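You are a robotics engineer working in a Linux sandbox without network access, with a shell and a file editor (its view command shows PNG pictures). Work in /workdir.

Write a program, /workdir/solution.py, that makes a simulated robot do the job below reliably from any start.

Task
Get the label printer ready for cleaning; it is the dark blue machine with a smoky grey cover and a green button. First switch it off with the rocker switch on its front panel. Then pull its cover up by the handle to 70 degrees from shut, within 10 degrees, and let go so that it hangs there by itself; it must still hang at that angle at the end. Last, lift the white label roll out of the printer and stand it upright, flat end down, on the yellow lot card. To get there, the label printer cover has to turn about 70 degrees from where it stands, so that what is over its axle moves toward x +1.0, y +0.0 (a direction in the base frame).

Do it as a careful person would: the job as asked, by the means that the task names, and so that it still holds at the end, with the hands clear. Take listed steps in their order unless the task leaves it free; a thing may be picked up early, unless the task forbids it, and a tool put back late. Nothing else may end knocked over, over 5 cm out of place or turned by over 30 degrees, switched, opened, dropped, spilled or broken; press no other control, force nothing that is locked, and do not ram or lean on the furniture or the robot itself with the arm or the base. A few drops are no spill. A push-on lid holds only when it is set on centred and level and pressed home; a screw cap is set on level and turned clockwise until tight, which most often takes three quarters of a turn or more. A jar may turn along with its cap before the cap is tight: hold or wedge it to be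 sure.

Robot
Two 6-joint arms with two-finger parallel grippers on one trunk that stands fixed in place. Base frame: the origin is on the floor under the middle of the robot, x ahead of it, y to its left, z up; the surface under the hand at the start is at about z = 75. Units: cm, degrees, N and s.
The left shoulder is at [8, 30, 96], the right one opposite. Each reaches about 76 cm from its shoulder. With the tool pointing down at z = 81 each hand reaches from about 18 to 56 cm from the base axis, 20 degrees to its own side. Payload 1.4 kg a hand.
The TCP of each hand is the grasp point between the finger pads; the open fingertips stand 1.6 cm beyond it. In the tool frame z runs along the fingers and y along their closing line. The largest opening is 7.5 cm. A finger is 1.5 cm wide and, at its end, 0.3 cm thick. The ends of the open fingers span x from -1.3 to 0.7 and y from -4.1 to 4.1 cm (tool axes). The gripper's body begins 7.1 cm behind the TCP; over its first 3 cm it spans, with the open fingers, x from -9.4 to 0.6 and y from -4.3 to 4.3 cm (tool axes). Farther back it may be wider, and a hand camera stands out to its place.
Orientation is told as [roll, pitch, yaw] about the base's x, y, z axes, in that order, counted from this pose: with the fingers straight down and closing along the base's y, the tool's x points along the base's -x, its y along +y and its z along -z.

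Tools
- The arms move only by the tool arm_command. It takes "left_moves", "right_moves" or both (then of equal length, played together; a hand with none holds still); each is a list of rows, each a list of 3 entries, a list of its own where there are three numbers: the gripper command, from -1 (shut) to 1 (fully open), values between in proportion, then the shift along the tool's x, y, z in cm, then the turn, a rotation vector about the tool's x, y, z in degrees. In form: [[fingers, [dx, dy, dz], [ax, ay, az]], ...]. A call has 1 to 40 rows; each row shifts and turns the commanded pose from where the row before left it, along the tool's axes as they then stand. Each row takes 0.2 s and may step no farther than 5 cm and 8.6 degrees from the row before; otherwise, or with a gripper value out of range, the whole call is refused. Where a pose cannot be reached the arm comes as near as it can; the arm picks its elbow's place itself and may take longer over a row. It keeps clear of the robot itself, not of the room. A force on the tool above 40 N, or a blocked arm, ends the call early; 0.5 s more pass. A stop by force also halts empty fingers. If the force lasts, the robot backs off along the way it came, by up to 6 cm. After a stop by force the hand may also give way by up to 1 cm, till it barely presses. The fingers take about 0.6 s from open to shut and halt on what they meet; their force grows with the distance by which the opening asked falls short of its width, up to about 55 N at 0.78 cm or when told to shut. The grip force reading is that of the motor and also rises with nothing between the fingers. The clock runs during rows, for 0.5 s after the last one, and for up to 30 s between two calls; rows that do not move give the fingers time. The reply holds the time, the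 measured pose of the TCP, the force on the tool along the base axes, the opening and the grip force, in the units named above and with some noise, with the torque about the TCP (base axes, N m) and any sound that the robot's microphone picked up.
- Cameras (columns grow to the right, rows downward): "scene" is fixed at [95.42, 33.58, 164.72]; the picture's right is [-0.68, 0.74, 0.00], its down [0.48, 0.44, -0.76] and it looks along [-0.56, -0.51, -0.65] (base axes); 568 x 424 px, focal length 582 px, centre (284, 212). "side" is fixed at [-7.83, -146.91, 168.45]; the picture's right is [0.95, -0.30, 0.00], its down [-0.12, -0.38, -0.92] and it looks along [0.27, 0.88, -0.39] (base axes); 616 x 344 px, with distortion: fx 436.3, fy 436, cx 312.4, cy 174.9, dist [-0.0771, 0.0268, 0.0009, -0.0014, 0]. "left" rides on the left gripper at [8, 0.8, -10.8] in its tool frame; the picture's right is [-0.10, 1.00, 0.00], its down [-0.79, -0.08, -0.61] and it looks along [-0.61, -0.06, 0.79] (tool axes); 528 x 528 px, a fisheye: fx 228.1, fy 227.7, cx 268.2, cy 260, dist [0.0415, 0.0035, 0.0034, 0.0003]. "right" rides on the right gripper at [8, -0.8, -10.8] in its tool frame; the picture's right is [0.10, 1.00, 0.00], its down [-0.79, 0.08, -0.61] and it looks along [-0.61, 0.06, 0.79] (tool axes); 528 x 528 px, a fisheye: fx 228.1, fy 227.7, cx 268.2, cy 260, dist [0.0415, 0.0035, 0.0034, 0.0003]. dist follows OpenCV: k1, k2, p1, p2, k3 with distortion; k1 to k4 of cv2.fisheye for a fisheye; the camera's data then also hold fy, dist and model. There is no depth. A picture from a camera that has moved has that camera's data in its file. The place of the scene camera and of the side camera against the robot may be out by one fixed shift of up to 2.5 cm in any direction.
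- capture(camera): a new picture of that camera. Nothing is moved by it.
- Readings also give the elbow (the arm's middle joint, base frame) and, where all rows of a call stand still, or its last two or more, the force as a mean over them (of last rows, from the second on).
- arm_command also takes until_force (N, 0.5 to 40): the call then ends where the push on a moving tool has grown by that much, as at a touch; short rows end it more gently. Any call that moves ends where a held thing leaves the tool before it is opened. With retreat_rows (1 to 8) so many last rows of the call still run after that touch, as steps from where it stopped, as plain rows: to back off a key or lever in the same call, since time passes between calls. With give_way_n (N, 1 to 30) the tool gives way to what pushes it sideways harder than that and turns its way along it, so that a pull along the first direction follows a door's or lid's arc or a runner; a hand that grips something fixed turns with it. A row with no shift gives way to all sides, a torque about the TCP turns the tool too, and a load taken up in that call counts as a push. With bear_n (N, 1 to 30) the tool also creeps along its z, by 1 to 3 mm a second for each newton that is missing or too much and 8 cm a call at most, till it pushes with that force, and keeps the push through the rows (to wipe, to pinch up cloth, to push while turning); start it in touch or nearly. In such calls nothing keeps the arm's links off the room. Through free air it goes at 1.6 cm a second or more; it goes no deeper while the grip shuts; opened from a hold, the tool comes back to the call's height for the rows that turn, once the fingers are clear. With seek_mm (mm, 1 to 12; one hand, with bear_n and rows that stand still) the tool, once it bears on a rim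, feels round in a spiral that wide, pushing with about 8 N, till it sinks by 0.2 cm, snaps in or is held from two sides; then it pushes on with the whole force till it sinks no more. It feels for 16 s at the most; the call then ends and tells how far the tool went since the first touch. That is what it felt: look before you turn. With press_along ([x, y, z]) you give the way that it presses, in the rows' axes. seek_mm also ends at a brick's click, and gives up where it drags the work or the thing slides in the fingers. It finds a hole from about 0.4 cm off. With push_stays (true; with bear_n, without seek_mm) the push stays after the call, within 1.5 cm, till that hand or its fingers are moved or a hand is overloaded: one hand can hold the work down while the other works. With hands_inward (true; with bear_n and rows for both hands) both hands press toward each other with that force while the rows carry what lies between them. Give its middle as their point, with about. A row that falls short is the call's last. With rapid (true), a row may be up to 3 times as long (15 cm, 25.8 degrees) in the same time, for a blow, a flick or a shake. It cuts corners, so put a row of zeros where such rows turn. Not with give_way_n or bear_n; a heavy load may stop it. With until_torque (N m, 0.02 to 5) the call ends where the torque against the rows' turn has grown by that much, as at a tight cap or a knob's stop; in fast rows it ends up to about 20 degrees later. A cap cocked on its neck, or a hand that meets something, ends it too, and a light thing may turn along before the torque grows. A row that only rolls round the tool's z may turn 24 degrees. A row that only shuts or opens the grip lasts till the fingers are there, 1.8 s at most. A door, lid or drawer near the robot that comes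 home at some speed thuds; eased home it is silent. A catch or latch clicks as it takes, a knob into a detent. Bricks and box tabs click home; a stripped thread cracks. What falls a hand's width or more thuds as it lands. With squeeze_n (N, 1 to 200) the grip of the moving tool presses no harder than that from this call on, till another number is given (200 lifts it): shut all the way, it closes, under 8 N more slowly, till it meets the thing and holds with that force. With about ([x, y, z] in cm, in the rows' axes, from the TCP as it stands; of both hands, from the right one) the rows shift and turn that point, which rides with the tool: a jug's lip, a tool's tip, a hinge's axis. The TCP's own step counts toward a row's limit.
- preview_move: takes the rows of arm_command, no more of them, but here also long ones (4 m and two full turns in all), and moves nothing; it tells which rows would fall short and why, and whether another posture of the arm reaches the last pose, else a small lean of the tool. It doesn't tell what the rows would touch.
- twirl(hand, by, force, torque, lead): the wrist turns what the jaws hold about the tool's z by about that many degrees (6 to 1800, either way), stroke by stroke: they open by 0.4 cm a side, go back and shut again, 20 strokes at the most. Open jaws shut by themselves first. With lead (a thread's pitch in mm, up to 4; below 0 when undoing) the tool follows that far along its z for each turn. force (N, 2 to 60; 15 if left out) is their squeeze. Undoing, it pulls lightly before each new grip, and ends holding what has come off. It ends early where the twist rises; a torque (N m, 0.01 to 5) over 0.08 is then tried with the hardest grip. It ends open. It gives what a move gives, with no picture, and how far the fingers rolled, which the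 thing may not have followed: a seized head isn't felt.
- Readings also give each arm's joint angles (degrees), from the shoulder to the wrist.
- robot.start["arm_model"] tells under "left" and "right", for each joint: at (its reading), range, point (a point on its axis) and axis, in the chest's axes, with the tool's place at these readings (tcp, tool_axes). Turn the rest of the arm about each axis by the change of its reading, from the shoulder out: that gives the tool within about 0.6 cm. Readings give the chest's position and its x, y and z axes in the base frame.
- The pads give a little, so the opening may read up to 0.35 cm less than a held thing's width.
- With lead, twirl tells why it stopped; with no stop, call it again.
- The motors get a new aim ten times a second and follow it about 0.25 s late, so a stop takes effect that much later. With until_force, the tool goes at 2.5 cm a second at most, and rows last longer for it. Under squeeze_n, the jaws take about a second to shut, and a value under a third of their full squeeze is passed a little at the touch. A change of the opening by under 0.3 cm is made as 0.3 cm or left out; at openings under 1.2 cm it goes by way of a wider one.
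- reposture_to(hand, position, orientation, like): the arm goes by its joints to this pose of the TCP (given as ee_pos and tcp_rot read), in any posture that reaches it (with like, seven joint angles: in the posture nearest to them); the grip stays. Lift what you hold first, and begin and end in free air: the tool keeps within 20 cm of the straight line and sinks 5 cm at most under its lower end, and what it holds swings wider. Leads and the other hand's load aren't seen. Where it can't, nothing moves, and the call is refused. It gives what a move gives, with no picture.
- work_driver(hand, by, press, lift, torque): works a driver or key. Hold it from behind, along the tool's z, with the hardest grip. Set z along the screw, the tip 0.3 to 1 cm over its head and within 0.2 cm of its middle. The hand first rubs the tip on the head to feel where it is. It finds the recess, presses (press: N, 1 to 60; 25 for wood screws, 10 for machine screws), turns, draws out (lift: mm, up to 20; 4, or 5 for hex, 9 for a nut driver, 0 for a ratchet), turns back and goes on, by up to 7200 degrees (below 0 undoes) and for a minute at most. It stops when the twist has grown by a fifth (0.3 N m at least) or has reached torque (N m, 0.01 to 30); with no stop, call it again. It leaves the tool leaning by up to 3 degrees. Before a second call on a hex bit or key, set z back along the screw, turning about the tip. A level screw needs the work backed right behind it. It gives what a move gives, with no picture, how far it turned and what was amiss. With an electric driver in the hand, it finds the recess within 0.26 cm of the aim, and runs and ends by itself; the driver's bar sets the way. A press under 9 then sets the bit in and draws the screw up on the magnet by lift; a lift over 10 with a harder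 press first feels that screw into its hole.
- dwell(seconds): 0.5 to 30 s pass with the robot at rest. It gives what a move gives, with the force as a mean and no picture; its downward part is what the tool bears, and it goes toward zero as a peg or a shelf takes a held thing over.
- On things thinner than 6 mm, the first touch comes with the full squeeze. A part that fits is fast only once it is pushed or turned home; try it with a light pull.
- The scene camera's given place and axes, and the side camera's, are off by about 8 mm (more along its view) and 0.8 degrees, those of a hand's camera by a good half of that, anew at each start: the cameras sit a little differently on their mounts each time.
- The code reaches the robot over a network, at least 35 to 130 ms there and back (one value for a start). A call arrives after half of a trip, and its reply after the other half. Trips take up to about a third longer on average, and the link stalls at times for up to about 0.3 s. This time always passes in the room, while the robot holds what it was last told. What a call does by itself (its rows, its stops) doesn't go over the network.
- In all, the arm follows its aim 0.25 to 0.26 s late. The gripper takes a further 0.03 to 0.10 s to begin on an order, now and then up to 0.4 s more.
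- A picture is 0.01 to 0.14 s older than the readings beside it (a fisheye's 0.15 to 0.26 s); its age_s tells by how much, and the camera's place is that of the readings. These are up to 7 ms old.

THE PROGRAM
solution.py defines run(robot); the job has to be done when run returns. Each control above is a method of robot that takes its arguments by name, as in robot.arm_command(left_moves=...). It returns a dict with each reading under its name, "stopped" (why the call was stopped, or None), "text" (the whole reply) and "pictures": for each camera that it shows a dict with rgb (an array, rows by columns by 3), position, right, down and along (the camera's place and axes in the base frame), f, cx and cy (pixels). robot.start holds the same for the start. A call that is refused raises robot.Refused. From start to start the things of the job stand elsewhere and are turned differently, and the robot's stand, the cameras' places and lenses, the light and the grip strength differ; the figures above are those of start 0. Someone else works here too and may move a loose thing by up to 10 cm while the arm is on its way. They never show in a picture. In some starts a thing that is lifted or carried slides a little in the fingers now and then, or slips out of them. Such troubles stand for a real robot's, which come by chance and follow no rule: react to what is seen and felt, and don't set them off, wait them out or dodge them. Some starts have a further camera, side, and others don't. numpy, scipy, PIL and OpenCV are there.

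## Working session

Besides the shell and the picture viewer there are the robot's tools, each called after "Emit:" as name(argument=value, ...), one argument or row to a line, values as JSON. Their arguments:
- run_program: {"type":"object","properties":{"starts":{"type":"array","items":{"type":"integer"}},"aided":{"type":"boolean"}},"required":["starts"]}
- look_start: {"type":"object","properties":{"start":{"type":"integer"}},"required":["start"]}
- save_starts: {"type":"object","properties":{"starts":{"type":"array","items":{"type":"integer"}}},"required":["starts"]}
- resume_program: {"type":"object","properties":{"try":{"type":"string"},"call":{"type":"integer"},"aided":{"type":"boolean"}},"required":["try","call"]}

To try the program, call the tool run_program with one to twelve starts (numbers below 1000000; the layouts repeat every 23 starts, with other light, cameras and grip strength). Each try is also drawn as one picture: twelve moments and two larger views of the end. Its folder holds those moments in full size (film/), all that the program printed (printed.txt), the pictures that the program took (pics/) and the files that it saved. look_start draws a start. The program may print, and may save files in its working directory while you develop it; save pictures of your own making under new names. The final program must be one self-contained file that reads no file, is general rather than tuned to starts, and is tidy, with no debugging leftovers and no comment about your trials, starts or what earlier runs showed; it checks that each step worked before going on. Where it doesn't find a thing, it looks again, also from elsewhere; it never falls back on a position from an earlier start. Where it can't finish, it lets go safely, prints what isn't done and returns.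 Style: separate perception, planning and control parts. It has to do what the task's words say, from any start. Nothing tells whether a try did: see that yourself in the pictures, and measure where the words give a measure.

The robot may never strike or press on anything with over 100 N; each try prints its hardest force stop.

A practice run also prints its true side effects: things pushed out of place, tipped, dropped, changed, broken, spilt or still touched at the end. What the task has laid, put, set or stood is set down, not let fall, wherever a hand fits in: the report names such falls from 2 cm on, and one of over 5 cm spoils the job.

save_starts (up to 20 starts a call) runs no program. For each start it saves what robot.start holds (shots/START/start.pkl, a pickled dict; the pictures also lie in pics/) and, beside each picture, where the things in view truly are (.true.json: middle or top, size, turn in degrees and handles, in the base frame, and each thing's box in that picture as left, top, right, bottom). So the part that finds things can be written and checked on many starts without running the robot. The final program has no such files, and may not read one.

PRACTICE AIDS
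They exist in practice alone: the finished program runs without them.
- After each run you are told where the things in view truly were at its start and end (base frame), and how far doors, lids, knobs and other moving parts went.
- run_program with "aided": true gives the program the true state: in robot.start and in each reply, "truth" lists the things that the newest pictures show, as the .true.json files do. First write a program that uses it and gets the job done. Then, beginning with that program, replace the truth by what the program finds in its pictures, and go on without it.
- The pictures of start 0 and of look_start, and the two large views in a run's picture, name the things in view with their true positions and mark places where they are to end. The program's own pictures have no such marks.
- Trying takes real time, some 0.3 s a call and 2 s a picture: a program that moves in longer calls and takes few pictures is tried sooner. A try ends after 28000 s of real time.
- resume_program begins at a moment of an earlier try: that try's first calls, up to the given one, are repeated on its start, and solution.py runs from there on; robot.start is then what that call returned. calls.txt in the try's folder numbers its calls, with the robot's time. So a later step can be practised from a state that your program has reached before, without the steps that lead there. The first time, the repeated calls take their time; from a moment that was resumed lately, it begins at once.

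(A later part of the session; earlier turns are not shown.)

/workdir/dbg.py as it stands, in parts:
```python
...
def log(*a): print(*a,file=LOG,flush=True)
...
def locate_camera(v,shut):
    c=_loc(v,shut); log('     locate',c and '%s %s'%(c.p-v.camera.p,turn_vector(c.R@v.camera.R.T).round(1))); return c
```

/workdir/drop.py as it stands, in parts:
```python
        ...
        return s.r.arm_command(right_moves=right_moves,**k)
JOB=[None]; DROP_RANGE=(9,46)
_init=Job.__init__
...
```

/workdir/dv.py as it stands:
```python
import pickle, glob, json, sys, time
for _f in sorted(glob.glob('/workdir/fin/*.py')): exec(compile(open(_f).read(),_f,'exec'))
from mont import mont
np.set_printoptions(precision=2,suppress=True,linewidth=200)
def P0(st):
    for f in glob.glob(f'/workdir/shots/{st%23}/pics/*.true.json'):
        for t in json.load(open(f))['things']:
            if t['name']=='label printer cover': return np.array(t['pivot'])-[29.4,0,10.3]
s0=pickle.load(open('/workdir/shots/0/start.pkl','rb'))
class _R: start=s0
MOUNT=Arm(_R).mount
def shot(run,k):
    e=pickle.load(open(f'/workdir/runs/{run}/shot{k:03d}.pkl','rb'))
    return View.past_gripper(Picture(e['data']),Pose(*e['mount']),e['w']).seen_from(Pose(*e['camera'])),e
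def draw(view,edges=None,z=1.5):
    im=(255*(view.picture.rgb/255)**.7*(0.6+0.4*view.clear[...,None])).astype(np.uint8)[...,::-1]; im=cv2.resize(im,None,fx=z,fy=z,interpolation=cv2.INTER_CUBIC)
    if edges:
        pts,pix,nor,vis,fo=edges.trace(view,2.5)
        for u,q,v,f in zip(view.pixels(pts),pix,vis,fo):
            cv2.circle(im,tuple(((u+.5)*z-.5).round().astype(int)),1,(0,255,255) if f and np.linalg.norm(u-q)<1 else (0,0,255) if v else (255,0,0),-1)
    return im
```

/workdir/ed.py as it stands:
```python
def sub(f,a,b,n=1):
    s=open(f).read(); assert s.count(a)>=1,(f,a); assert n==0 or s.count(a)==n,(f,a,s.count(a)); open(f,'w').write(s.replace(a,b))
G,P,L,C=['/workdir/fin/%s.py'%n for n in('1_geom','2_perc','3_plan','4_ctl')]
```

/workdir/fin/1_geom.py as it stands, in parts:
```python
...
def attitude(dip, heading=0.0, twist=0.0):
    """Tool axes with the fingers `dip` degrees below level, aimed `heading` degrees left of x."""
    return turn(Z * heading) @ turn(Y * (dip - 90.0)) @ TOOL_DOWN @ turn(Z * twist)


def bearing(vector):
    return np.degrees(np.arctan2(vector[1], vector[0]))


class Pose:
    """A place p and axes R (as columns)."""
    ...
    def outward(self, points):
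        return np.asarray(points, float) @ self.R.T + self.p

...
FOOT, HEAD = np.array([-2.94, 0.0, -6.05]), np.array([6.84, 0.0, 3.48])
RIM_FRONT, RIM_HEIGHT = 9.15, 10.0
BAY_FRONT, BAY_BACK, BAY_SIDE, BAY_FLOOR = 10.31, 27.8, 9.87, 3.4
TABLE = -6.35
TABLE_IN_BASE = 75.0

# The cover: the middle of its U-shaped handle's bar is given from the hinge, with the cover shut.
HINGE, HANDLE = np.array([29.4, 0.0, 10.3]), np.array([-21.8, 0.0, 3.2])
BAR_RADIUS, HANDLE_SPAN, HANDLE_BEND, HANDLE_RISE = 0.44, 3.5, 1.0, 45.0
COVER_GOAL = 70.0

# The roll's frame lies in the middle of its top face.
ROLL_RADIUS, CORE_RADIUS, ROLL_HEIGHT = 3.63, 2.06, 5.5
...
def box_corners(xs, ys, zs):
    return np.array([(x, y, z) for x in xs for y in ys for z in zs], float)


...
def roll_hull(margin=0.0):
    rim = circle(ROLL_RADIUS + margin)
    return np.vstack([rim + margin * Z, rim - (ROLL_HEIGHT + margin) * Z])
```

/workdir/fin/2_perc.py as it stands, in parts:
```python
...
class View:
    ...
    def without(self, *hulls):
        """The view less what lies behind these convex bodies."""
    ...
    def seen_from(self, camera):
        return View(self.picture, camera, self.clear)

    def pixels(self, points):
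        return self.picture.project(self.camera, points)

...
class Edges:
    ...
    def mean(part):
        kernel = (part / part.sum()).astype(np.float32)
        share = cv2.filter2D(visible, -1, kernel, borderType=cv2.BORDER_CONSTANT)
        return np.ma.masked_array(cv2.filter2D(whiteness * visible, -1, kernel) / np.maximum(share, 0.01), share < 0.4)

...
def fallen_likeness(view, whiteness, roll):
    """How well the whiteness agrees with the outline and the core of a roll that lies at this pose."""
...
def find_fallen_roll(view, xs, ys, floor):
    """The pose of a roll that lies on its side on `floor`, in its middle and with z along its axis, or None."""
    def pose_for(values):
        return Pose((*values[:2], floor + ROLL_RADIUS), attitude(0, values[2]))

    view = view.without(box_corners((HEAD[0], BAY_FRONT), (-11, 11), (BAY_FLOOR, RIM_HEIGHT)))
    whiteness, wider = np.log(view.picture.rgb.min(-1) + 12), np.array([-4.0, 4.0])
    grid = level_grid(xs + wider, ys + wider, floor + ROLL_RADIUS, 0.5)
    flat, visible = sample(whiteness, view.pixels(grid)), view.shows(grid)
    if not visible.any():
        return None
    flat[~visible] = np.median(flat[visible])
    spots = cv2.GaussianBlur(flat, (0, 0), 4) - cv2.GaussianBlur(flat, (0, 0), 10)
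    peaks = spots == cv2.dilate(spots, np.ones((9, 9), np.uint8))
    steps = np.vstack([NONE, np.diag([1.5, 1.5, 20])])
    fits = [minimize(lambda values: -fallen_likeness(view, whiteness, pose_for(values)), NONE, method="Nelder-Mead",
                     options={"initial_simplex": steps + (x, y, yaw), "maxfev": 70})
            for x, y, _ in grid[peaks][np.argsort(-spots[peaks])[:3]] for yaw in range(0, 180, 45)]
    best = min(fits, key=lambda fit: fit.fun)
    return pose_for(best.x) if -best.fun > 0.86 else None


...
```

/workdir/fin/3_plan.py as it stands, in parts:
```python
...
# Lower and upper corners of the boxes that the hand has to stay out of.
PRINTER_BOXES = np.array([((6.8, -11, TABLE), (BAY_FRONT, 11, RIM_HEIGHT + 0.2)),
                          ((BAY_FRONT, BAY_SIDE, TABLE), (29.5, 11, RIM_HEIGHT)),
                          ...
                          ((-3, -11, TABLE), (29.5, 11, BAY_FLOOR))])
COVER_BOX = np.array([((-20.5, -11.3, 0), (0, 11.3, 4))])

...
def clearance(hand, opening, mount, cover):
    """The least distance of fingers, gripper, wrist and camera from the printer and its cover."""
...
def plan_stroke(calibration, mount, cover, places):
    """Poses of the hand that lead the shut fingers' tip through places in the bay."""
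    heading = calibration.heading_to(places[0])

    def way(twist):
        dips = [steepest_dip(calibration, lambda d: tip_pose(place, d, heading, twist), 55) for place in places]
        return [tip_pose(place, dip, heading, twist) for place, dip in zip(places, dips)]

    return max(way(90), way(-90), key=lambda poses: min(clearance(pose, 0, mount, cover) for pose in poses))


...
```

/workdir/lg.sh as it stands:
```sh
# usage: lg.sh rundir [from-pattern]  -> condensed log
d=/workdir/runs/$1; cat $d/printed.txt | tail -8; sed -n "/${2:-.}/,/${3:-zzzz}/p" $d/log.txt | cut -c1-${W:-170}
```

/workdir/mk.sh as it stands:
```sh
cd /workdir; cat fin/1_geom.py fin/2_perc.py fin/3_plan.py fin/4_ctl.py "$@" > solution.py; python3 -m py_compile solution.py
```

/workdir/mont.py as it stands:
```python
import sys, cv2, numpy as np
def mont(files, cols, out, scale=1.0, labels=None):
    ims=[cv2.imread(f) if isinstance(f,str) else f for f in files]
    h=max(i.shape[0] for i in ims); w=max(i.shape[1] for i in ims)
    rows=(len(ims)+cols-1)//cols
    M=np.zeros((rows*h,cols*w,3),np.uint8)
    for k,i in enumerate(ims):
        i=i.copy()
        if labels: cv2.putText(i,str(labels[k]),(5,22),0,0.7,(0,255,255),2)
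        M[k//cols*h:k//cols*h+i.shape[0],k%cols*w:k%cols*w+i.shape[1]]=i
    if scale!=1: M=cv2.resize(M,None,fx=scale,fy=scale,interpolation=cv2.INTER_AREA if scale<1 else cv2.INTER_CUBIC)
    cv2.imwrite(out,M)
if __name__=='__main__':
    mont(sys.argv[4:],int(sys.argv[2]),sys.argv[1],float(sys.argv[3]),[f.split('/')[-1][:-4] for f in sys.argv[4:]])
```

Emit:
resume_program(
  try="031_start6",
  call=97,
  aided=true,
)

```text
start 6: the program ran to its end; ended at 309 s after 118 calls; force stops 0; side effects: none; picture: runs/034_start6/film.png
truly, at the start (base frame, cm): label printer power switch middle [48.2, -1.2, 82.8], turned to 50.0 degrees (shut 0.0, open 50.0); label printer cover middle [67.9, -10.0, 92.8], turned to -0.0 degrees (shut 0.0, open 100.0); lot card middle [29.0, -7.0, 75.0], turned -85.0 degrees; date coder heat switch middle [47.3, 34.0, 81.8], turned to -0.0 degrees (shut 0.0, open 50.0); check weigher power switch middle [49.2, -37.2, 82.8], turned to 50.0 degrees (shut 0.0, open 50.0); pre-inked stamp middle [35.0, -21.0, 78.9], turned -90.0 degrees; label printer print button middle [49.0, -17.8, 82.9], slid to -0.0 (shut 0.0, open 0.5); packing list middle [32.0, 20.0, 75.0], its own corners [[23.9, 10.0, 75.0], [38.6, 9.0, 75.0], [40.1, 30.0, 75.0], [25.4, 31.0, 75.0]], 100% lying open; sample pouch middle [32.0, 52.0, 75.2]; check weigher tare button middle [50.0, -58.0, 82.9], slid to -0.0 (shut 0.0, open 0.5); check weigher pan middle [65.5, -48.0, 86.8], slid to -0.0 (shut -0.3, open 1.1); pouch sealer time dial middle [47.9, 62.0, 82.2], turned to 0.0 degrees (shut 0.0, open 120.0); date coder arm middle [70.0, 24.0, 105.8], turned to -0.0 degrees (shut 0.0, open 34.0); pouch sealer power switch middle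 [48.2, 69.5, 82.8], turned to 50.0 degrees (shut 0.0, open 50.0); sample pouch middle [32.0, 68.0, 75.2]; code scanner power switch middle [49.2, -72.0, 82.8], turned to 50.0 degrees (shut 0.0, open 50.0)
truly, at the end (base frame, cm): label printer power switch middle [47.3, -1.2, 81.8], turned to -0.0 degrees (shut 0.0, open 50.0); label printer cover middle [75.8, -10.0, 101.8], turned to 70.6 degrees (shut 0.0, open 100.0); started label roll middle [29.2, -6.4, 77.8], turned -177.0 degrees; lot card middle [29.0, -7.0, 75.0], turned -88.0 degrees; date coder heat switch middle [47.3, 34.0, 81.8], turned to -0.0 degrees (shut 0.0, open 50.0); packing list middle [32.0, 20.0, 75.0], its own corners [[23.9, 10.0, 75.0], [38.6, 9.0, 75.0], [40.1, 30.0, 75.0], [25.4, 31.0, 75.0]], 100% lying open; label printer print button middle [49.0, -17.8, 82.9], slid to -0.0 (shut 0.0, open 0.5); sample pouch middle [32.0, 52.0, 75.2]; pre-inked stamp middle [35.0, -21.0, 78.9], turned -90.0 degrees; pouch sealer time dial middle [47.9, 62.0, 82.2], turned to 0.0 degrees (shut 0.0, open 120.0); date coder arm middle [70.0, 24.0, 105.8], turned to -0.0 degrees (shut 0.0, open 34.0); check weigher power switch middle [49.2, -37.2, 82.8], turned to 50.0 degrees (shut 0.0, open 50.0); pouch sealer power switch middle [48.2, 69.5, 82.8], turned to 50.0 degrees (shut 0.0, open 50.0); sample pouch middle [32.0, 68.0, 75.2]
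truly, parts that move: label printer power switch turns from 0 (shut) to 50 (open) degrees: 50 at the start, -0 to 50 on the way, -0 at the end; label printer cover turns from 0 (shut) to 100 (open) degrees: -0 at the start, -0 to 70.6 on the way, 70.6 at the end; date coder heat switch turns from 0 (shut) to 50 (open) degrees: -0 at the start, -0 to -0 on the way, -0 at the end; check weigher power switch turns from 0 (shut) to 50 (open) degrees: 50 at the start, 50 to 50 on the way, 50 at the end; label printer print button slides from 0 (shut) to 5 (open) mm: -0 at the start, -0 to -0 on the way, -0 at the end; check weigher tare button slides from 0 (shut) to 5 (open) mm: -0 at the start, -0 to -0 on the way, -0 at the end; check weigher pan slides from -3 (shut) to 11 (open) mm: -0 at the start, -0 to -0 on the way, -0 at the end; pouch sealer time dial turns from 0 (shut) to 120 (open) degrees: 0 at the start, 0 to 0 on the way, 0 at the end
done
```

```bash
cd /workdir; cat > rr.sh <<'E'
W=${W:-125} bash lg.sh $1 'right_roll' '== pinch' | grep -v '^ \[' | grep -v 'locate\|find_roll -> None\|stroke_for' | sed 's/switch -0.0  cover [0-9.]*//' | head -${2:-64}
E
bash rr.sh 034_start6
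```

```text
done
== right_roll P[14.08 -4.14  7.03]/[-115.   22.  115.] False
t 137.6 at [11.49 -3.57 16.35] dip 55 h 16 lag [-0.7  0.2  0.4] F [-6 -2 -1] w 0.0  
  shot 2  roll [14.2  -5.    9.75] 90/102.0 card [-19.8   3.   -6.4] 0/-85.0
     find_fallen_roll -> None
t 140.0 at [12.26 -3.66 15.89] dip 55 h 16 lag [-0.3  0.4  1.4] F [0 1 1] w 0.0  
t 141.6 at [12.17 -3.67 13.83] dip 55 h 16 lag [-0.3  0.4  1.2] F [0 0 1] w 0.0  
t 143.0 at [12.39 -3.59 12.55] dip 54 h 16 lag [-0.2  0.5  1.4] F [0 1 2] w 0.0  
t 143.9 at [12.31 -3.66 12.13] dip 54 h 16 lag [-0.2  0.6  1.2] F [5 3 2] w 0.0  
t 146.9 at [11.97 -3.51 11.23] dip 55 h 17 lag [2.5 1.4 5.7] F [-4 -2  6] w 0.0  
t 148.1 at [12.56 -3.64 11.21] dip 56 h 17 lag [2.  1.5 5.5] F [-6 -1  6] w 0.0  
t 149.4 at [13.56 -3.91 11.26] dip 56 h 17 lag [1.9 1.6 5.3] F [-2  2  7] w 0.0  
t 150.6 at [14.   -2.9   9.95] dip 56 h 23 lag [1.3 2.9 3.9] F [-6  1  2] w 0.0  
t 151.8 at [14.71 -2.97  9.67] dip 57 h 24 lag [0.9 3.1 3.4] F [-7  1  2] w 0.0  
t 153.0 at [15.27 -2.91  9.49] dip 58 h 25 lag [0.3 3.5 3. ] F [-5  2  2] w 0.0  
t 154.2 at [16.14 -2.93  9.46] dip 58 h 27 lag [0.1 3.8 2.7] F [-8  1  1] w 0.0  
t 155.4 at [17.26 -2.93  9.55] dip 57 h 27 lag [0.1 4.2 2.6] F [8 7 4] w 0.0  
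t 156.6 at [18.04 -3.02  9.54] dip 57 h 28 lag [-0.2  4.4  2.3] F [-13   1   0] w 0.0  
t 159.0 at [17.87 -3.01 17.17] dip 52 h 28 lag [-0.2  0.  -0.4] F [ 4  1 -1] w 0.0  
t 162.8 at [ 4.08  0.21 21.9 ] dip 53 h 1 lag [ 0.1  0.2 -0.1] F [4 1 1] w 7.5  
  shot 3  roll [17.9  -6.2   9.65] 90/90.0 card [-19.8   3.   -6.4] 0/-85.0
     find_fallen_roll -> P[17.62 -6.21  7.03]/[ 1. 90. -1.]
== right_roll P[17.62 -6.21  7.03]/[ 1. 90. -1.] False
t 168.9 at [15.04 -5.66 16.79] dip 55 h 12 lag [-0.7  0.4  0.8] F [-6 -2 -2] w 0.0  
  shot 4  roll [17.9  -6.2   9.65] 90/90.0 card [-19.8   3.   -6.4] 0/-85.0
     find_fallen_roll -> None
t 170.7 at [15.47 -5.69 16.01] dip 54 h 13 lag [-0.4  0.5  1.2] F [ 0 -1  1] w 0.0  
t 172.1 at [15.5  -5.77 14.24] dip 55 h 13 lag [-0.4  0.6  0.7] F [3 2 1] w 0.0  
t 173.3 at [15.48 -5.95 13.19] dip 55 h 13 lag [-0.5  0.6  0.6] F [2 1 2] w 0.0  
t 174.4 at [15.88 -6.11 13.01] dip 54 h 13 lag [-0.3  0.6  1.5] F [-3  0  1] w 0.0  
t 175.4 at [15.76 -6.13 12.25] dip 54 h 13 lag [-0.3  0.5  1.1] F [ 1 -1  2] w 0.0  
t 178.4 at [15.77 -6.08 11.68] dip 55 h 13 lag [2.8 1.  6.3] F [-4  0  7] w 0.0  
t 179.8 at [16.37 -6.01 11.74] dip 55 h 13 lag [2.  1.  5.9] F [-8 -1  6] w 0.0  
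t 181.1 at [17.5  -5.98 11.77] dip 55 h 13 lag [1.8 1.  5.4] F [-8 -1  5] w 0.0  
t 182.6 at [18.53 -5.88 11.84] dip 55 h 13 lag [1.4 1.1 5. ] F [0 2 5] w 0.0  
t 184.0 at [19.39 -5.86 11.85] dip 54 h 13 lag [1.  1.1 4.5] F [-9 -2  2] w 0.0  
t 186.7 at [19.21 -5.6  19.31] dip 48 h 14 lag [-0.2  0.3 -0.5] F [ 0 -1 -2] w 0.0  
t 190.5 at [ 4.    0.26 21.94] dip 53 h 0 lag [-0.   0.3 -0.1] F [-2 -1 -1] w 7.46  
  shot 5  roll [21.4  -6.    9.65] 90/90.0 card [-19.8   3.   -6.4] 0/-85.0
     find_fallen_roll -> P[20.89 -5.98  7.03]/[ 1. 90. -1.]
== right_roll P[20.89 -5.98  7.03]/[ 1. 90. -1.] False
t 195.9 at [18.8  -5.78 16.96] dip 51 h 12 lag [-0.3  0.7  1. ] F [-12  -2  -3] w 0.0  
  shot 6  roll [21.4  -6.    9.65] 90/90.0 card [-19.8   3.   -6.4] 0/-85.0
     find_fallen_roll -> P[21.23 -5.84  7.03]/[-1. 90.  1.]
t 198.0 at [18.94 -5.88 15.31] dip 52 h 13 lag [-0.3  0.7  0.5] F [-13  -3  -2] w 0.0  
t 199.1 at [19.21 -6.   15.17] dip 52 h 13 lag [-0.2  0.7  1.3] F [-4 -1  0] w 0.0  
t 200.5 at [19.34 -6.2  13.43] dip 53 h 13 lag [-0.2  0.7  1. ] F [2 0 2] w 0.0  
t 201.9 at [19.36 -6.23 12.37] dip 54 h 13 lag [-0.3  0.8  1.1] F [-10   0  -1] w 0.0  
t 205.1 at [19.35 -6.33 11.74] dip 55 h 13 lag [2.5 1.5 6.5] F [ 4  2 10] w 0.0  
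t 206.3 at [19.25 -6.32 11.75] dip 53 h 12 lag [3.2 1.5 6. ] F [6 1 7] w 0.0  
t 207.4 at [18.55 -6.3  11.88] dip 53 h 12 lag [3.3 1.5 5.8] F [8 1 6] w 0.0  
t 208.6 at [17.43 -6.36 11.96] dip 53 h 12 lag [3.  1.4 5.6] F [6 1 6] w 0.0  
t 209.8 at [16.37 -6.47 11.87] dip 54 h 13 lag [2.7 1.2 5.4] F [4 0 7] w 0.0  
t 211.0 at [15.12 -6.45 11.59] dip 54 h 13 lag [2.3 1.2 5.1] F [2 0 7] w 0.0  
t 212.2 at [13.75 -6.73  9.8 ] dip 57 h 12 lag [1.6 0.9 3.4] F [5 1 6] w 0.0  
t 213.4 at [13.72 -6.68  9.82] dip 55 h 12 lag [2.3 0.9 3.7] F [10  0  5] w 0.0  
t 214.6 at [13.69 -6.68  9.83] dip 52 h 11 lag [2.8 0.8 4. ] F [7 0 4] w 0.0  
t 215.9 at [12.04 -6.61  9.75] dip 54 h 12 lag [2.3 0.9 2.7] F [7 2 2] w 0.0  
t 217.5 at [10.6  -6.81 10.36] dip 55 h 11 lag [1.9 0.6 1.5] F [9 2 0] w 0.0  
t 219.7 at [10.41 -6.67 18.39] dip 56 h 11 lag [-0.2  0.1  0. ] F [-1 -1 -1] w 0.0  
t 222.9 at [ 3.73  0.31 22.4 ] dip 53 h 1 lag [-0.3  0.3  0.4] F [-4 -3 -3] w 7.48  
  shot 7  roll [18.9  -5.8   8.85] 0/170.0 card [-19.8   3.   -6.4] 0/-85.0
     find_roll -> [18.97 -5.86  8.86]
     plan_pinch -> None
```

```bash
cd /workdir; cat > g2.py <<'E'
from dv import *
ims=[];lab=[]
HB=box_corners((HEAD[0], BAY_FRONT), (-11, 11), (BAY_FLOOR, RIM_HEIGHT))
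for a in sys.argv[1:]:
    r,k=a.split(':'); k=int(k)
    v,e=shot(r,k); c=locate_camera(v,False); v=v.seen_from(c or v.camera)
    t=[t for t in e['truth'] if 'roll' in t['name']][0]; cv=[t for t in e['truth'] if 'cover' in t['name']]
    p=np.array(t['centre'])-P0(int(r.split('start')[1])); T=Pose(p,attitude(0,t['yaw']-90)); v=v.without(HB)
    w=np.log(v.picture.rgb.min(-1)+12); fl=BAY_FLOOR if p[2]>3 else TABLE
    f=find_fallen_roll(v,p[0]+np.array([-1.,1]),p[1]+np.array([-1.,1]),fl)
    print(a,p,t['yaw'],c is not None,'true likeness %.2f'%fallen_likeness(v,w,T), f and (f.p,bearing(f.R[:,2]),fallen_likeness(v,w,f)))
    im=draw(v,None,1.0); cv2.polylines(im,[cv2.convexHull(v.pixels(T.outward(roll_hull()+2.75*Z)).astype(np.int32))],True,(0,0,255),1)
    ims.append(im); lab.append(a)
mont(ims,3,'v/a.png',1,lab)
E
python3 g2.py 034_start6:2 034_start6:4 034_start6:6
```

```text
034_start6:2 [14.2 -5.   7. ] 102.0 True true likeness 0.68 None
034_start6:4 [17.9 -6.2  6.9] 90.0 False true likeness 0.69 None
034_start6:6 [21.4 -6.   6.9] 90.0 False true likeness 0.90 (array([21.23, -5.84,  7.03]), np.float64(1.2125679727716685), np.float64(0.9150950938190426))
```

View /workdir/v/a.png

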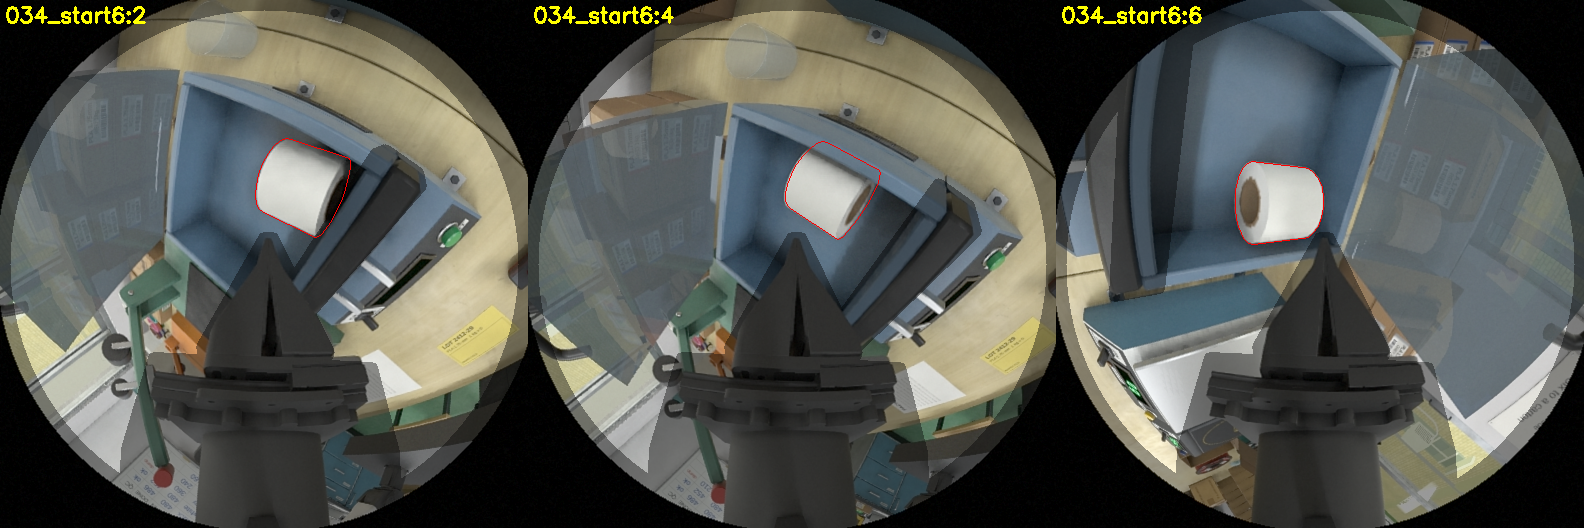

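```bash
cd /workdir; python3 - <<'E'
from ed import *
sub(P,'''    view = view.without(box_corners((HEAD[0], BAY_FRONT), (-11, 11), (BAY_FLOOR, RIM_HEIGHT)))
''','''    view = view.without(*(box_corners(*wall.T) for wall, outward in zip(BAY_WALLS, (-X, Y, -Y))
                          if floor > TABLE and (view.camera.p - wall.mean(0)) @ outward > 0))
''')
sub(G,'''TABLE = -6.35
TABLE_IN_BASE = 75.0
''','''TABLE = -6.35
TABLE_IN_BASE = 75.0

# Lower and upper corners of the bay's front, left, right and back walls.
BAY_WALLS = np.array([((6.8, -11, TABLE), (BAY_FRONT, 11, RIM_HEIGHT + 0.2)),
                      ((BAY_FRONT, BAY_SIDE, TABLE), (29.5, 11, RIM_HEIGHT)),
                      ((BAY_FRONT, -11, TABLE), (29.5, -BAY_SIDE, RIM_HEIGHT)),
                      ((BAY_BACK, -11, TABLE), (29.5, 11, RIM_HEIGHT))])
''')
s=open(L).read(); a=s.index('PRINTER_BOXES = '); b=s.index('COVER_BOX = ')
s=s[:a]+'''PRINTER_BOXES = np.array([*BAY_WALLS, ((3.2, -3, 6.0), (7, 3, 7.4)), ((-3, -11, TABLE), (29.5, 11, BAY_FLOOR))])
'''+s[b:]; open(L,'w').write(s)
sub(L,'''    return max(way(90), way(-90), key=lambda poses: min(clearance(pose, 0, mount, cover) for pose in poses))
''','''    def merit(poses):
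        """Room for the hand counts most, then that the camera is over the bay."""
        return min(clearance(pose, 0, mount, cover) for pose in poses) - 0.01 * abs(poses[0].outward(mount.p)[1])

    return max(way(90), way(-90), key=merit)
''')
sub('drop.py','DROP_RANGE=(9,46)','DROP_RANGE=(15,33)')
E
bash mk.sh dbg.py drop.py
```

```text
(no output)
```

Emit:
run_program(
  starts=[0,1,2,3,4,5,8,9,10,11,13,14],
  aided=true,
)

```text
start 0: the program ran to its end; ended at 389 s after 265 calls; force stops 0; side effects: label roll in tipped; label roll in was dropped, not set down; picture: runs/035_start0/film.png
truly, at the start (base frame, cm): label printer power switch middle [43.2, -6.2, 82.8], turned to 50.0 degrees (shut 0.0, open 50.0); label printer cover middle [62.9, -15.0, 92.8], turned to -0.0 degrees (shut 0.0, open 100.0); lot card middle [24.0, -12.0, 75.0], turned -85.0 degrees; date coder heat switch middle [42.3, 29.0, 81.8], turned to -0.0 degrees (shut 0.0, open 50.0); check weigher power switch middle [44.2, -42.2, 82.8], turned to 50.0 degrees (shut 0.0, open 50.0); pre-inked stamp middle [30.0, -26.0, 78.9], turned -90.0 degrees; packing list middle [27.0, 15.0, 75.0], its own corners [[18.9, 5.0, 75.0], [33.6, 4.0, 75.0], [35.1, 25.0, 75.0], [20.4, 26.0, 75.0]], 100% lying open; sample pouch middle [27.0, 47.0, 75.2]; pouch sealer time dial middle [42.9, 57.0, 82.2], turned to 0.0 degrees (shut 0.0, open 120.0); check weigher pan middle [60.5, -53.0, 86.8], slid to -0.0 (shut -0.3, open 1.1); date coder arm middle [65.0, 19.0, 105.8], turned to -0.0 degrees (shut 0.0, open 34.0); check weigher tare button middle [45.0, -63.0, 82.9], slid to -0.0 (shut 0.0, open 0.5); pouch sealer power switch middle [43.2, 64.5, 82.8], turned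 to 50.0 degrees (shut 0.0, open 50.0); sample pouch middle [27.0, 63.0, 75.2]; pouch sealer arm middle [62.4, 60.0, 96.4], turned to -0.0 degrees (shut 0.0, open 32.0); weighing cup middle [82.0, -31.5, 79.0], turned -90.0 degrees
truly, at the end (base frame, cm): label printer power switch middle [42.3, -6.2, 81.8], turned to -0.0 degrees (shut 0.0, open 50.0); label printer cover middle [70.8, -15.0, 101.8], turned to 70.9 degrees (shut 0.0, open 100.0); started label roll middle [65.2, -13.5, 88.3], turned 91.0 degrees; lot card middle [24.0, -12.0, 75.0], turned -85.0 degrees; date coder heat switch middle [42.3, 29.0, 81.8], turned to -0.0 degrees (shut 0.0, open 50.0); packing list middle [27.0, 15.0, 75.0], its own corners [[18.9, 5.0, 75.0], [33.6, 4.0, 75.0], [35.1, 25.0, 75.0], [20.4, 26.0, 75.0]], 100% lying open; sample pouch middle [27.0, 47.0, 75.2]; pouch sealer time dial middle [42.9, 57.0, 82.2], turned to 0.0 degrees (shut 0.0, open 120.0); label printer print button middle [44.0, -22.8, 82.9], slid to -0.0 (shut 0.0, open 0.5); date coder arm middle [65.0, 19.0, 105.8], turned to -0.0 degrees (shut 0.0, open 34.0); pouch sealer power switch middle [43.2, 64.5, 82.8], turned to 50.0 degrees (shut 0.0, open 50.0); bare label core middle [86.0, -15.0, 77.7], turned -90.0 degrees; sample pouch middle [27.0, 63.0, 75.2]; weighing cup middle [82.0, -31.5, 79.0], turned -90.0 degrees; check weigher power switch middle [44.2, -42.2, 82.8], turned to 50.0 degrees (shut 0.0, open 50.0); pouch sealer arm middle [62.4, 60.0, 96.4], turned to -0.0 degrees (shut 0.0, open 32.0)
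truly, parts that move: label printer power switch turns from 0 (shut) to 50 (open) degrees: 50 at the start, -0 to 50 on the way, -0 at the end; label printer cover turns from 0 (shut) to 100 (open) degrees: -0 at the start, -0 to 70.9 on the way, 70.9 at the end; date coder heat switch turns from 0 (shut) to 50 (open) degrees: -0 at the start, -0 to -0 on the way, -0 at the end; check weigher power switch turns from 0 (shut) to 50 (open) degrees: 50 at the start, 50 to 50 on the way, 50 at the end; pouch sealer time dial turns from 0 (shut) to 120 (open) degrees: 0 at the start, 0 to 0 on the way, 0 at the end; check weigher pan slides from -3 (shut) to 11 (open) mm: -0 at the start, -0 to -0 on the way, -0 at the end; date coder arm turns from 0 (shut) to 34 (open) degrees: -0 at the start, -0 to -0 on the way, -0 at the end; check weigher tare button slides from 0 (shut) to 5 (open) mm: -0 at the start, -0 to -0 on the way, -0 at the end
drop at 17.0
Stopped: the roll has fallen on its side and does not come upright
Not done: standing the roll on the lot card; making sure that the cover still hangs at its angle

start 1: the program ran to its end; ended at 246 s after 188 calls; force stops 0; side effects: none; picture: runs/035_start1/film.png
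truly, at the start (base frame, cm): label printer power switch middle [48.2, -1.2, 82.8], turned to 50.0 degrees (shut 0.0, open 50.0); label printer cover middle [67.9, -10.0, 92.8], turned to -0.0 degrees (shut 0.0, open 100.0); lot card middle [29.0, -7.0, 75.0], turned -85.0 degrees; date coder heat switch middle [47.3, 34.0, 81.8], turned to -0.0 degrees (shut 0.0, open 50.0); check weigher power switch middle [49.2, -37.2, 82.8], turned to 50.0 degrees (shut 0.0, open 50.0); pre-inked stamp middle [35.0, -21.0, 78.9], turned -90.0 degrees; label printer print button middle [49.0, -17.8, 82.9], slid to -0.0 (shut 0.0, open 0.5); packing list middle [32.0, 20.0, 75.0], its own corners [[23.9, 10.0, 75.0], [38.6, 9.0, 75.0], [40.1, 30.0, 75.0], [25.4, 31.0, 75.0]], 100% lying open; sample pouch middle [32.0, 52.0, 75.2]; check weigher tare button middle [50.0, -58.0, 82.9], slid to -0.0 (shut 0.0, open 0.5); check weigher pan middle [65.5, -48.0, 86.8], slid to -0.0 (shut -0.3, open 1.1); pouch sealer time dial middle [47.9, 62.0, 82.2], turned to 0.0 degrees (shut 0.0, open 120.0); date coder arm middle [70.0, 24.0, 105.8], turned to -0.0 degrees (shut 0.0, open 34.0); pouch sealer power switch middle [48.2, 69.5, 82.8], turned to 50.0 degrees (shut 0.0, open 50.0); sample pouch middle [32.0, 68.0, 75.2]; code scanner power switch middle [49.2, -72.0, 82.8], turned to 50.0 degrees (shut 0.0, open 50.0)
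truly, at the end (base frame, cm): label printer power switch middle [47.3, -1.2, 81.8], turned to -0.0 degrees (shut 0.0, open 50.0); label printer cover middle [75.4, -10.0, 101.7], turned to 68.6 degrees (shut 0.0, open 100.0); started label roll middle [28.8, -6.9, 77.8], turned 129.0 degrees; lot card middle [28.9, -7.0, 75.0], turned -85.0 degrees; date coder heat switch middle [47.3, 34.0, 81.8], turned to -0.0 degrees (shut 0.0, open 50.0); packing list middle [32.0, 20.0, 75.0], its own corners [[23.9, 10.0, 75.0], [38.6, 9.0, 75.0], [40.1, 30.0, 75.0], [25.4, 31.0, 75.0]], 100% lying open; label printer print button middle [49.0, -17.8, 82.9], slid to -0.0 (shut 0.0, open 0.5); sample pouch middle [32.0, 52.0, 75.2]; pre-inked stamp middle [35.0, -21.0, 78.9], turned -90.0 degrees; pouch sealer time dial middle [47.9, 62.0, 82.2], turned to 0.0 degrees (shut 0.0, open 120.0); date coder arm middle [70.0, 24.0, 105.8], turned to -0.0 degrees (shut 0.0, open 34.0); check weigher power switch middle [49.2, -37.2, 82.8], turned to 50.0 degrees (shut 0.0, open 50.0); pouch sealer power switch middle [48.2, 69.5, 82.8], turned to 50.0 degrees (shut 0.0, open 50.0); sample pouch middle [32.0, 68.0, 75.2]
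truly, parts that move: label printer power switch turns from 0 (shut) to 50 (open) degrees: 50 at the start, -0 to 50 on the way, -0 at the end; label printer cover turns from 0 (shut) to 100 (open) degrees: -0 at the start, -0 to 68.6 on the way, 68.6 at the end; date coder heat switch turns from 0 (shut) to 50 (open) degrees: -0 at the start, -0 to -0 on the way, -0 at the end; check weigher power switch turns from 0 (shut) to 50 (open) degrees: 50 at the start, 50 to 50 on the way, 50 at the end; label printer print button slides from 0 (shut) to 5 (open) mm: -0 at the start, -0 to -0 on the way, -0 at the end; check weigher tare button slides from 0 (shut) to 5 (open) mm: -0 at the start, -0 to -0 on the way, -0 at the end; check weigher pan slides from -3 (shut) to 11 (open) mm: -0 at the start, -0 to -0 on the way, -0 at the end; pouch sealer time dial turns from 0 (shut) to 120 (open) degrees: 0 at the start, 0 to 0 on the way, 0 at the end
drop at 20.4
The printer is off, its cover hangs at 69 degrees and the roll stands on the lot card.

start 2: the program ran to its end; ended at 248 s after 182 calls; force stops 0; side effects: label roll in tipped; label roll in was dropped, not set down; picture: runs/035_start2/film.png
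truly, at the start (base frame, cm): label printer power switch middle [48.2, -11.2, 82.8], turned to 50.0 degrees (shut 0.0, open 50.0); label printer cover middle [67.9, -20.0, 92.8], turned to -0.0 degrees (shut 0.0, open 100.0); lot card middle [29.0, -17.0, 75.0], turned -85.0 degrees; label printer print button middle [49.0, -27.8, 82.9], slid to -0.0 (shut 0.0, open 0.5); date coder heat switch middle [47.3, 24.0, 81.8], turned to -0.0 degrees (shut 0.0, open 50.0); pre-inked stamp middle [35.0, -31.0, 78.9], turned -90.0 degrees; sample pouch middle [32.0, 42.0, 75.2]; check weigher power switch middle [49.2, -47.2, 82.8], turned to 50.0 degrees (shut 0.0, open 50.0); pouch sealer time dial middle [47.9, 52.0, 82.2], turned to 0.0 degrees (shut 0.0, open 120.0); packing list middle [32.0, 10.0, 75.0], its own corners [[23.9, 0.0, 75.0], [38.6, -1.0, 75.0], [40.1, 20.0, 75.0], [25.4, 21.0, 75.0]], 100% lying open; pouch sealer power switch middle [48.2, 59.5, 82.8], turned to 50.0 degrees (shut 0.0, open 50.0); sample pouch middle [32.0, 58.0, 75.2]; date coder arm middle [70.0, 14.0, 105.8], turned to -0.0 degrees (shut 0.0, open 34.0); pouch sealer arm middle [67.4, 55.0, 96.4], turned to -0.0 degrees (shut 0.0, open 32.0); check weigher pan middle [65.5, -58.0, 86.8], slid to -0.0 (shut -0.3, open 1.1); check weigher tare button middle [50.0, -68.0, 82.9], slid to -0.0 (shut 0.0, open 0.5)
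truly, at the end (base frame, cm): label printer power switch middle [47.3, -11.2, 81.8], turned to -0.0 degrees (shut 0.0, open 50.0); label printer cover middle [75.7, -20.0, 101.8], turned to 70.0 degrees (shut 0.0, open 100.0); started label roll middle [35.7, -20.5, 78.5], turned 89.0 degrees; lot card middle [28.8, -17.0, 75.0], turned -86.0 degrees; date coder heat switch middle [47.3, 24.0, 81.8], turned to -0.0 degrees (shut 0.0, open 50.0); sample pouch middle [32.0, 42.0, 75.2]; label printer print button middle [49.0, -27.8, 82.9], slid to -0.0 (shut 0.0, open 0.5); pre-inked stamp middle [35.0, -31.0, 78.9], turned -90.0 degrees; pouch sealer time dial middle [47.9, 52.0, 82.2], turned to 0.0 degrees (shut 0.0, open 120.0); packing list middle [32.0, 10.0, 75.0], its own corners [[23.9, 0.0, 75.0], [38.6, -1.0, 75.0], [40.1, 20.0, 75.0], [25.4, 21.0, 75.0]], 100% lying open; pouch sealer power switch middle [48.2, 59.5, 82.8], turned to 50.0 degrees (shut 0.0, open 50.0); sample pouch middle [32.0, 58.0, 75.2]; check weigher power switch middle [49.2, -47.2, 82.8], turned to 50.0 degrees (shut 0.0, open 50.0); pouch sealer arm middle [67.4, 55.0, 96.4], turned to -0.0 degrees (shut 0.0, open 32.0); date coder arm middle [70.0, 14.0, 105.8], turned to -0.0 degrees (shut 0.0, open 34.0)
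truly, parts that move: label printer power switch turns from 0 (shut) to 50 (open) degrees: 50 at the start, -0 to 50 on the way, -0 at the end; label printer cover turns from 0 (shut) to 100 (open) degrees: -0 at the start, -0 to 70.1 on the way, 70 at the end; label printer print button slides from 0 (shut) to 5 (open) mm: -0 at the start, -0 to -0 on the way, -0 at the end; date coder heat switch turns from 0 (shut) to 50 (open) degrees: -0 at the start, -0 to -0 on the way, -0 at the end; check weigher power switch turns from 0 (shut) to 50 (open) degrees: 50 at the start, 50 to 50 on the way, 50 at the end; pouch sealer time dial turns from 0 (shut) to 120 (open) degrees: 0 at the start, 0 to 0 on the way, 0 at the end; pouch sealer power switch turns from 0 (shut) to 50 (open) degrees: 50 at the start, 50 to 50 on the way, 50 at the end; date coder arm turns from 0 (shut) to 34 (open) degrees: -0 at the start, -0 to -0 on the way, -0 at the end
drop at 31.8
Stopped: the roll has fallen on its side and does not come upright
Not done: standing the roll on the lot card; making sure that the cover still hangs at its angle

start 3: the program ran to its end; ended at 179 s after 133 calls; force stops 0; side effects: none; picture: runs/035_start3/film.png
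truly, at the start (base frame, cm): label printer power switch middle [48.2, -1.2, 82.8], turned to 50.0 degrees (shut 0.0, open 50.0); label printer cover middle [67.9, -10.0, 92.8], turned to -0.0 degrees (shut 0.0, open 100.0); lot card middle [29.0, -7.0, 75.0], turned -85.0 degrees; date coder heat switch middle [47.3, 34.0, 81.8], turned to -0.0 degrees (shut 0.0, open 50.0); check weigher power switch middle [49.2, -37.2, 82.8], turned to 50.0 degrees (shut 0.0, open 50.0); pre-inked stamp middle [35.0, -21.0, 78.9], turned -90.0 degrees; label printer print button middle [49.0, -17.8, 82.9], slid to -0.0 (shut 0.0, open 0.5); packing list middle [32.0, 20.0, 75.0], its own corners [[23.9, 10.0, 75.0], [38.6, 9.0, 75.0], [40.1, 30.0, 75.0], [25.4, 31.0, 75.0]], 100% lying open; sample pouch middle [32.0, 52.0, 75.2]; check weigher tare button middle [50.0, -58.0, 82.9], slid to -0.0 (shut 0.0, open 0.5); check weigher pan middle [65.5, -48.0, 86.8], slid to -0.0 (shut -0.3, open 1.1); pouch sealer time dial middle [47.9, 62.0, 82.2], turned to 0.0 degrees (shut 0.0, open 120.0); date coder arm middle [70.0, 24.0, 105.8], turned to -0.0 degrees (shut 0.0, open 34.0); pouch sealer power switch middle [48.2, 69.5, 82.8], turned to 50.0 degrees (shut 0.0, open 50.0); sample pouch middle [32.0, 68.0, 75.2]; code scanner power switch middle [49.2, -72.0, 82.8], turned to 50.0 degrees (shut 0.0, open 50.0)
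truly, at the end (base frame, cm): label printer power switch middle [47.3, -1.2, 81.8], turned to -0.0 degrees (shut 0.0, open 50.0); label printer cover middle [75.5, -10.0, 101.7], turned to 69.1 degrees (shut 0.0, open 100.0); started label roll middle [29.0, -7.2, 77.8], turned 166.0 degrees; lot card middle [29.0, -7.0, 75.0], turned -85.0 degrees; date coder heat switch middle [47.3, 34.0, 81.8], turned to -0.0 degrees (shut 0.0, open 50.0); packing list middle [32.0, 20.0, 75.0], its own corners [[23.9, 10.0, 75.0], [38.6, 9.0, 75.0], [40.1, 30.0, 75.0], [25.4, 31.0, 75.0]], 100% lying open; label printer print button middle [49.0, -17.8, 82.9], slid to -0.0 (shut 0.0, open 0.5); sample pouch middle [32.0, 52.0, 75.2]; pre-inked stamp middle [35.0, -21.0, 78.9], turned -90.0 degrees; pouch sealer time dial middle [47.9, 62.0, 82.2], turned to 0.0 degrees (shut 0.0, open 120.0); date coder arm middle [70.0, 24.0, 105.8], turned to -0.0 degrees (shut 0.0, open 34.0); check weigher power switch middle [49.2, -37.2, 82.8], turned to 50.0 degrees (shut 0.0, open 50.0); pouch sealer power switch middle [48.2, 69.5, 82.8], turned to 50.0 degrees (shut 0.0, open 50.0); sample pouch middle [32.0, 68.0, 75.2]
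truly, parts that move: label printer power switch turns from 0 (shut) to 50 (open) degrees: 50 at the start, -0 to 50 on the way, -0 at the end; label printer cover turns from 0 (shut) to 100 (open) degrees: -0 at the start, -0 to 69.2 on the way, 69.1 at the end; date coder heat switch turns from 0 (shut) to 50 (open) degrees: -0 at the start, -0 to -0 on the way, -0 at the end; check weigher power switch turns from 0 (shut) to 50 (open) degrees: 50 at the start, 50 to 50 on the way, 50 at the end; label printer print button slides from 0 (shut) to 5 (open) mm: -0 at the start, -0 to -0 on the way, -0 at the end; check weigher tare button slides from 0 (shut) to 5 (open) mm: -0 at the start, -0 to -0 on the way, -0 at the end; check weigher pan slides from -3 (shut) to 11 (open) mm: -0 at the start, -0 to -0 on the way, -0 at the end; pouch sealer time dial turns from 0 (shut) to 120 (open) degrees: 0 at the start, 0 to 0 on the way, 0 at the end
drop at 32.6
The printer is off, its cover hangs at 70 degrees and the roll stands on the lot card.

start 4: the program ran to its end; ended at 181 s after 163 calls; force stops 0; side effects: label roll in tipped; picture: runs/035_start4/film.png
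truly, at the start (base frame, cm): label printer power switch middle [43.2, -11.2, 82.8], turned to 50.0 degrees (shut 0.0, open 50.0); label printer cover middle [62.9, -20.0, 92.8], turned to -0.0 degrees (shut 0.0, open 100.0); lot card middle [24.0, -17.0, 75.0], turned -85.0 degrees; label printer print button middle [44.0, -27.8, 82.9], slid to -0.0 (shut 0.0, open 0.5); date coder heat switch middle [42.3, 24.0, 81.8], turned to -0.0 degrees (shut 0.0, open 50.0); pre-inked stamp middle [30.0, -31.0, 78.9], turned -90.0 degrees; check weigher power switch middle [44.2, -47.2, 82.8], turned to 50.0 degrees (shut 0.0, open 50.0); sample pouch middle [27.0, 42.0, 75.2]; pouch sealer time dial middle [42.9, 52.0, 82.2], turned to 0.0 degrees (shut 0.0, open 120.0); packing list middle [27.0, 10.0, 75.0], its own corners [[18.9, 0.0, 75.0], [33.6, -1.0, 75.0], [35.1, 20.0, 75.0], [20.4, 21.0, 75.0]], 100% lying open; pouch sealer power switch middle [43.2, 59.5, 82.8], turned to 50.0 degrees (shut 0.0, open 50.0); sample pouch middle [27.0, 58.0, 75.2]; pouch sealer arm middle [62.4, 55.0, 96.4], turned to -0.0 degrees (shut 0.0, open 32.0); date coder arm middle [65.0, 14.0, 105.8], turned to -0.0 degrees (shut 0.0, open 34.0); check weigher pan middle [60.5, -58.0, 86.8], slid to -0.0 (shut -0.3, open 1.1); check weigher tare button middle [45.0, -68.0, 82.9], slid to -0.0 (shut 0.0, open 0.5)
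truly, at the end (base frame, cm): label printer power switch middle [42.3, -11.2, 81.8], turned to -0.0 degrees (shut 0.0, open 50.0); label printer cover middle [70.5, -20.0, 101.7], turned to 68.9 degrees (shut 0.0, open 100.0); started label roll middle [24.2, -17.4, 77.8], turned 86.0 degrees; lot card middle [24.3, -16.8, 75.0], turned -88.0 degrees; date coder heat switch middle [42.3, 24.0, 81.8], turned to -0.0 degrees (shut 0.0, open 50.0); sample pouch middle [27.0, 42.0, 75.2]; pouch sealer time dial middle [42.9, 52.0, 82.2], turned to 0.0 degrees (shut 0.0, open 120.0); label printer print button middle [44.0, -27.8, 82.9], slid to -0.0 (shut 0.0, open 0.5); packing list middle [27.0, 10.0, 75.0], its own corners [[18.9, 0.0, 75.0], [33.6, -1.0, 75.0], [35.1, 20.0, 75.0], [20.4, 21.0, 75.0]], 100% lying open; pouch sealer power switch middle [43.2, 59.5, 82.8], turned to 50.0 degrees (shut 0.0, open 50.0); pre-inked stamp middle [30.0, -31.0, 78.9], turned -90.0 degrees; sample pouch middle [27.0, 58.0, 75.2]; pouch sealer arm middle [62.4, 55.0, 96.4], turned to -0.0 degrees (shut 0.0, open 32.0); date coder arm middle [65.0, 14.0, 105.8], turned to -0.0 degrees (shut 0.0, open 34.0); check weigher power switch middle [44.2, -47.2, 82.8], turned to 50.0 degrees (shut 0.0, open 50.0)
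truly, parts that move: label printer power switch turns from 0 (shut) to 50 (open) degrees: 50 at the start, -0 to 50 on the way, -0 at the end; label printer cover turns from 0 (shut) to 100 (open) degrees: -0 at the start, -0 to 68.9 on the way, 68.9 at the end; label printer print button slides from 0 (shut) to 5 (open) mm: -0 at the start, -0 to -0 on the way, -0 at the end; date coder heat switch turns from 0 (shut) to 50 (open) degrees: -0 at the start, -0 to -0 on the way, -0 at the end; check weigher power switch turns from 0 (shut) to 50 (open) degrees: 50 at the start, 50 to 50 on the way, 50 at the end; pouch sealer time dial turns from 0 (shut) to 120 (open) degrees: 0 at the start, 0 to 0 on the way, 0 at the end; pouch sealer power switch turns from 0 (shut) to 50 (open) degrees: 50 at the start, 50 to 50 on the way, 50 at the end; pouch sealer arm turns from 0 (shut) to 32 (open) degrees: -0 at the start, -0 to -0 on the way, -0 at the end
drop at 28.7
The printer is off, its cover hangs at 68 degrees and the roll stands on the lot card.

start 5: the program ran to its end; ended at 225 s after 180 calls; force stops 0; side effects: none; picture: runs/035_start5/film.png
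truly, at the start (base frame, cm): label printer power switch middle [48.2, -1.2, 82.8], turned to 50.0 degrees (shut 0.0, open 50.0); label printer cover middle [67.9, -10.0, 92.8], turned to -0.0 degrees (shut 0.0, open 100.0); lot card middle [29.0, -7.0, 75.0], turned -85.0 degrees; date coder heat switch middle [47.3, 34.0, 81.8], turned to -0.0 degrees (shut 0.0, open 50.0); check weigher power switch middle [49.2, -37.2, 82.8], turned to 50.0 degrees (shut 0.0, open 50.0); pre-inked stamp middle [35.0, -21.0, 78.9], turned -90.0 degrees; label printer print button middle [49.0, -17.8, 82.9], slid to -0.0 (shut 0.0, open 0.5); packing list middle [32.0, 20.0, 75.0], its own corners [[23.9, 10.0, 75.0], [38.6, 9.0, 75.0], [40.1, 30.0, 75.0], [25.4, 31.0, 75.0]], 100% lying open; sample pouch middle [32.0, 52.0, 75.2]; check weigher tare button middle [50.0, -58.0, 82.9], slid to -0.0 (shut 0.0, open 0.5); check weigher pan middle [65.5, -48.0, 86.8], slid to -0.0 (shut -0.3, open 1.1); pouch sealer time dial middle [47.9, 62.0, 82.2], turned to 0.0 degrees (shut 0.0, open 120.0); date coder arm middle [70.0, 24.0, 105.8], turned to -0.0 degrees (shut 0.0, open 34.0); pouch sealer power switch middle [48.2, 69.5, 82.8], turned to 50.0 degrees (shut 0.0, open 50.0); sample pouch middle [32.0, 68.0, 75.2]; code scanner power switch middle [49.2, -72.0, 82.8], turned to 50.0 degrees (shut 0.0, open 50.0)
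truly, at the end (base frame, cm): label printer power switch middle [47.3, -1.2, 81.8], turned to -0.0 degrees (shut 0.0, open 50.0); label printer cover middle [75.4, -10.0, 101.7], turned to 68.5 degrees (shut 0.0, open 100.0); started label roll middle [26.1, -5.4, 77.8], turned 24.0 degrees; lot card middle [26.2, -5.4, 75.0], turned -87.0 degrees; date coder heat switch middle [47.3, 34.0, 81.8], turned to -0.0 degrees (shut 0.0, open 50.0); packing list middle [32.0, 20.0, 75.0], its own corners [[23.9, 10.0, 75.0], [38.6, 9.0, 75.0], [40.1, 30.0, 75.0], [25.4, 31.0, 75.0]], 100% lying open; label printer print button middle [49.0, -17.8, 82.9], slid to -0.0 (shut 0.0, open 0.5); sample pouch middle [32.0, 52.0, 75.2]; pre-inked stamp middle [35.0, -21.0, 78.9], turned -90.0 degrees; pouch sealer time dial middle [47.9, 62.0, 82.2], turned to 0.0 degrees (shut 0.0, open 120.0); date coder arm middle [70.0, 24.0, 105.8], turned to -0.0 degrees (shut 0.0, open 34.0); check weigher power switch middle [49.2, -37.2, 82.8], turned to 50.0 degrees (shut 0.0, open 50.0); pouch sealer power switch middle [48.2, 69.5, 82.8], turned to 50.0 degrees (shut 0.0, open 50.0); sample pouch middle [32.0, 68.0, 75.2]
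truly, parts that move: label printer power switch turns from 0 (shut) to 50 (open) degrees: 50 at the start, -0 to 50 on the way, -0 at the end; label printer cover turns from 0 (shut) to 100 (open) degrees: -0 at the start, -0 to 68.6 on the way, 68.5 at the end; date coder heat switch turns from 0 (shut) to 50 (open) degrees: -0 at the start, -0 to -0 on the way, -0 at the end; check weigher power switch turns from 0 (shut) to 50 (open) degrees: 50 at the start, 50 to 50 on the way, 50 at the end; label printer print button slides from 0 (shut) to 5 (open) mm: -0 at the start, -0 to -0 on the way, -0 at the end; check weigher tare button slides from 0 (shut) to 5 (open) mm: -0 at the start, -0 to -0 on the way, -0 at the end; check weigher pan slides from -3 (shut) to 11 (open) mm: -0 at the start, -0 to -0 on the way, -0 at the end; pouch sealer time dial turns from 0 (shut) to 120 (open) degrees: 0 at the start, 0 to 0 on the way, 0 at the end
drop at 21.0
The printer is off, its cover hangs at 69 degrees and the roll stands on the lot card.

start 8: the program ran to its end; ended at 202 s after 154 calls; force stops 0; side effects: none; picture: runs/035_start8/film.png
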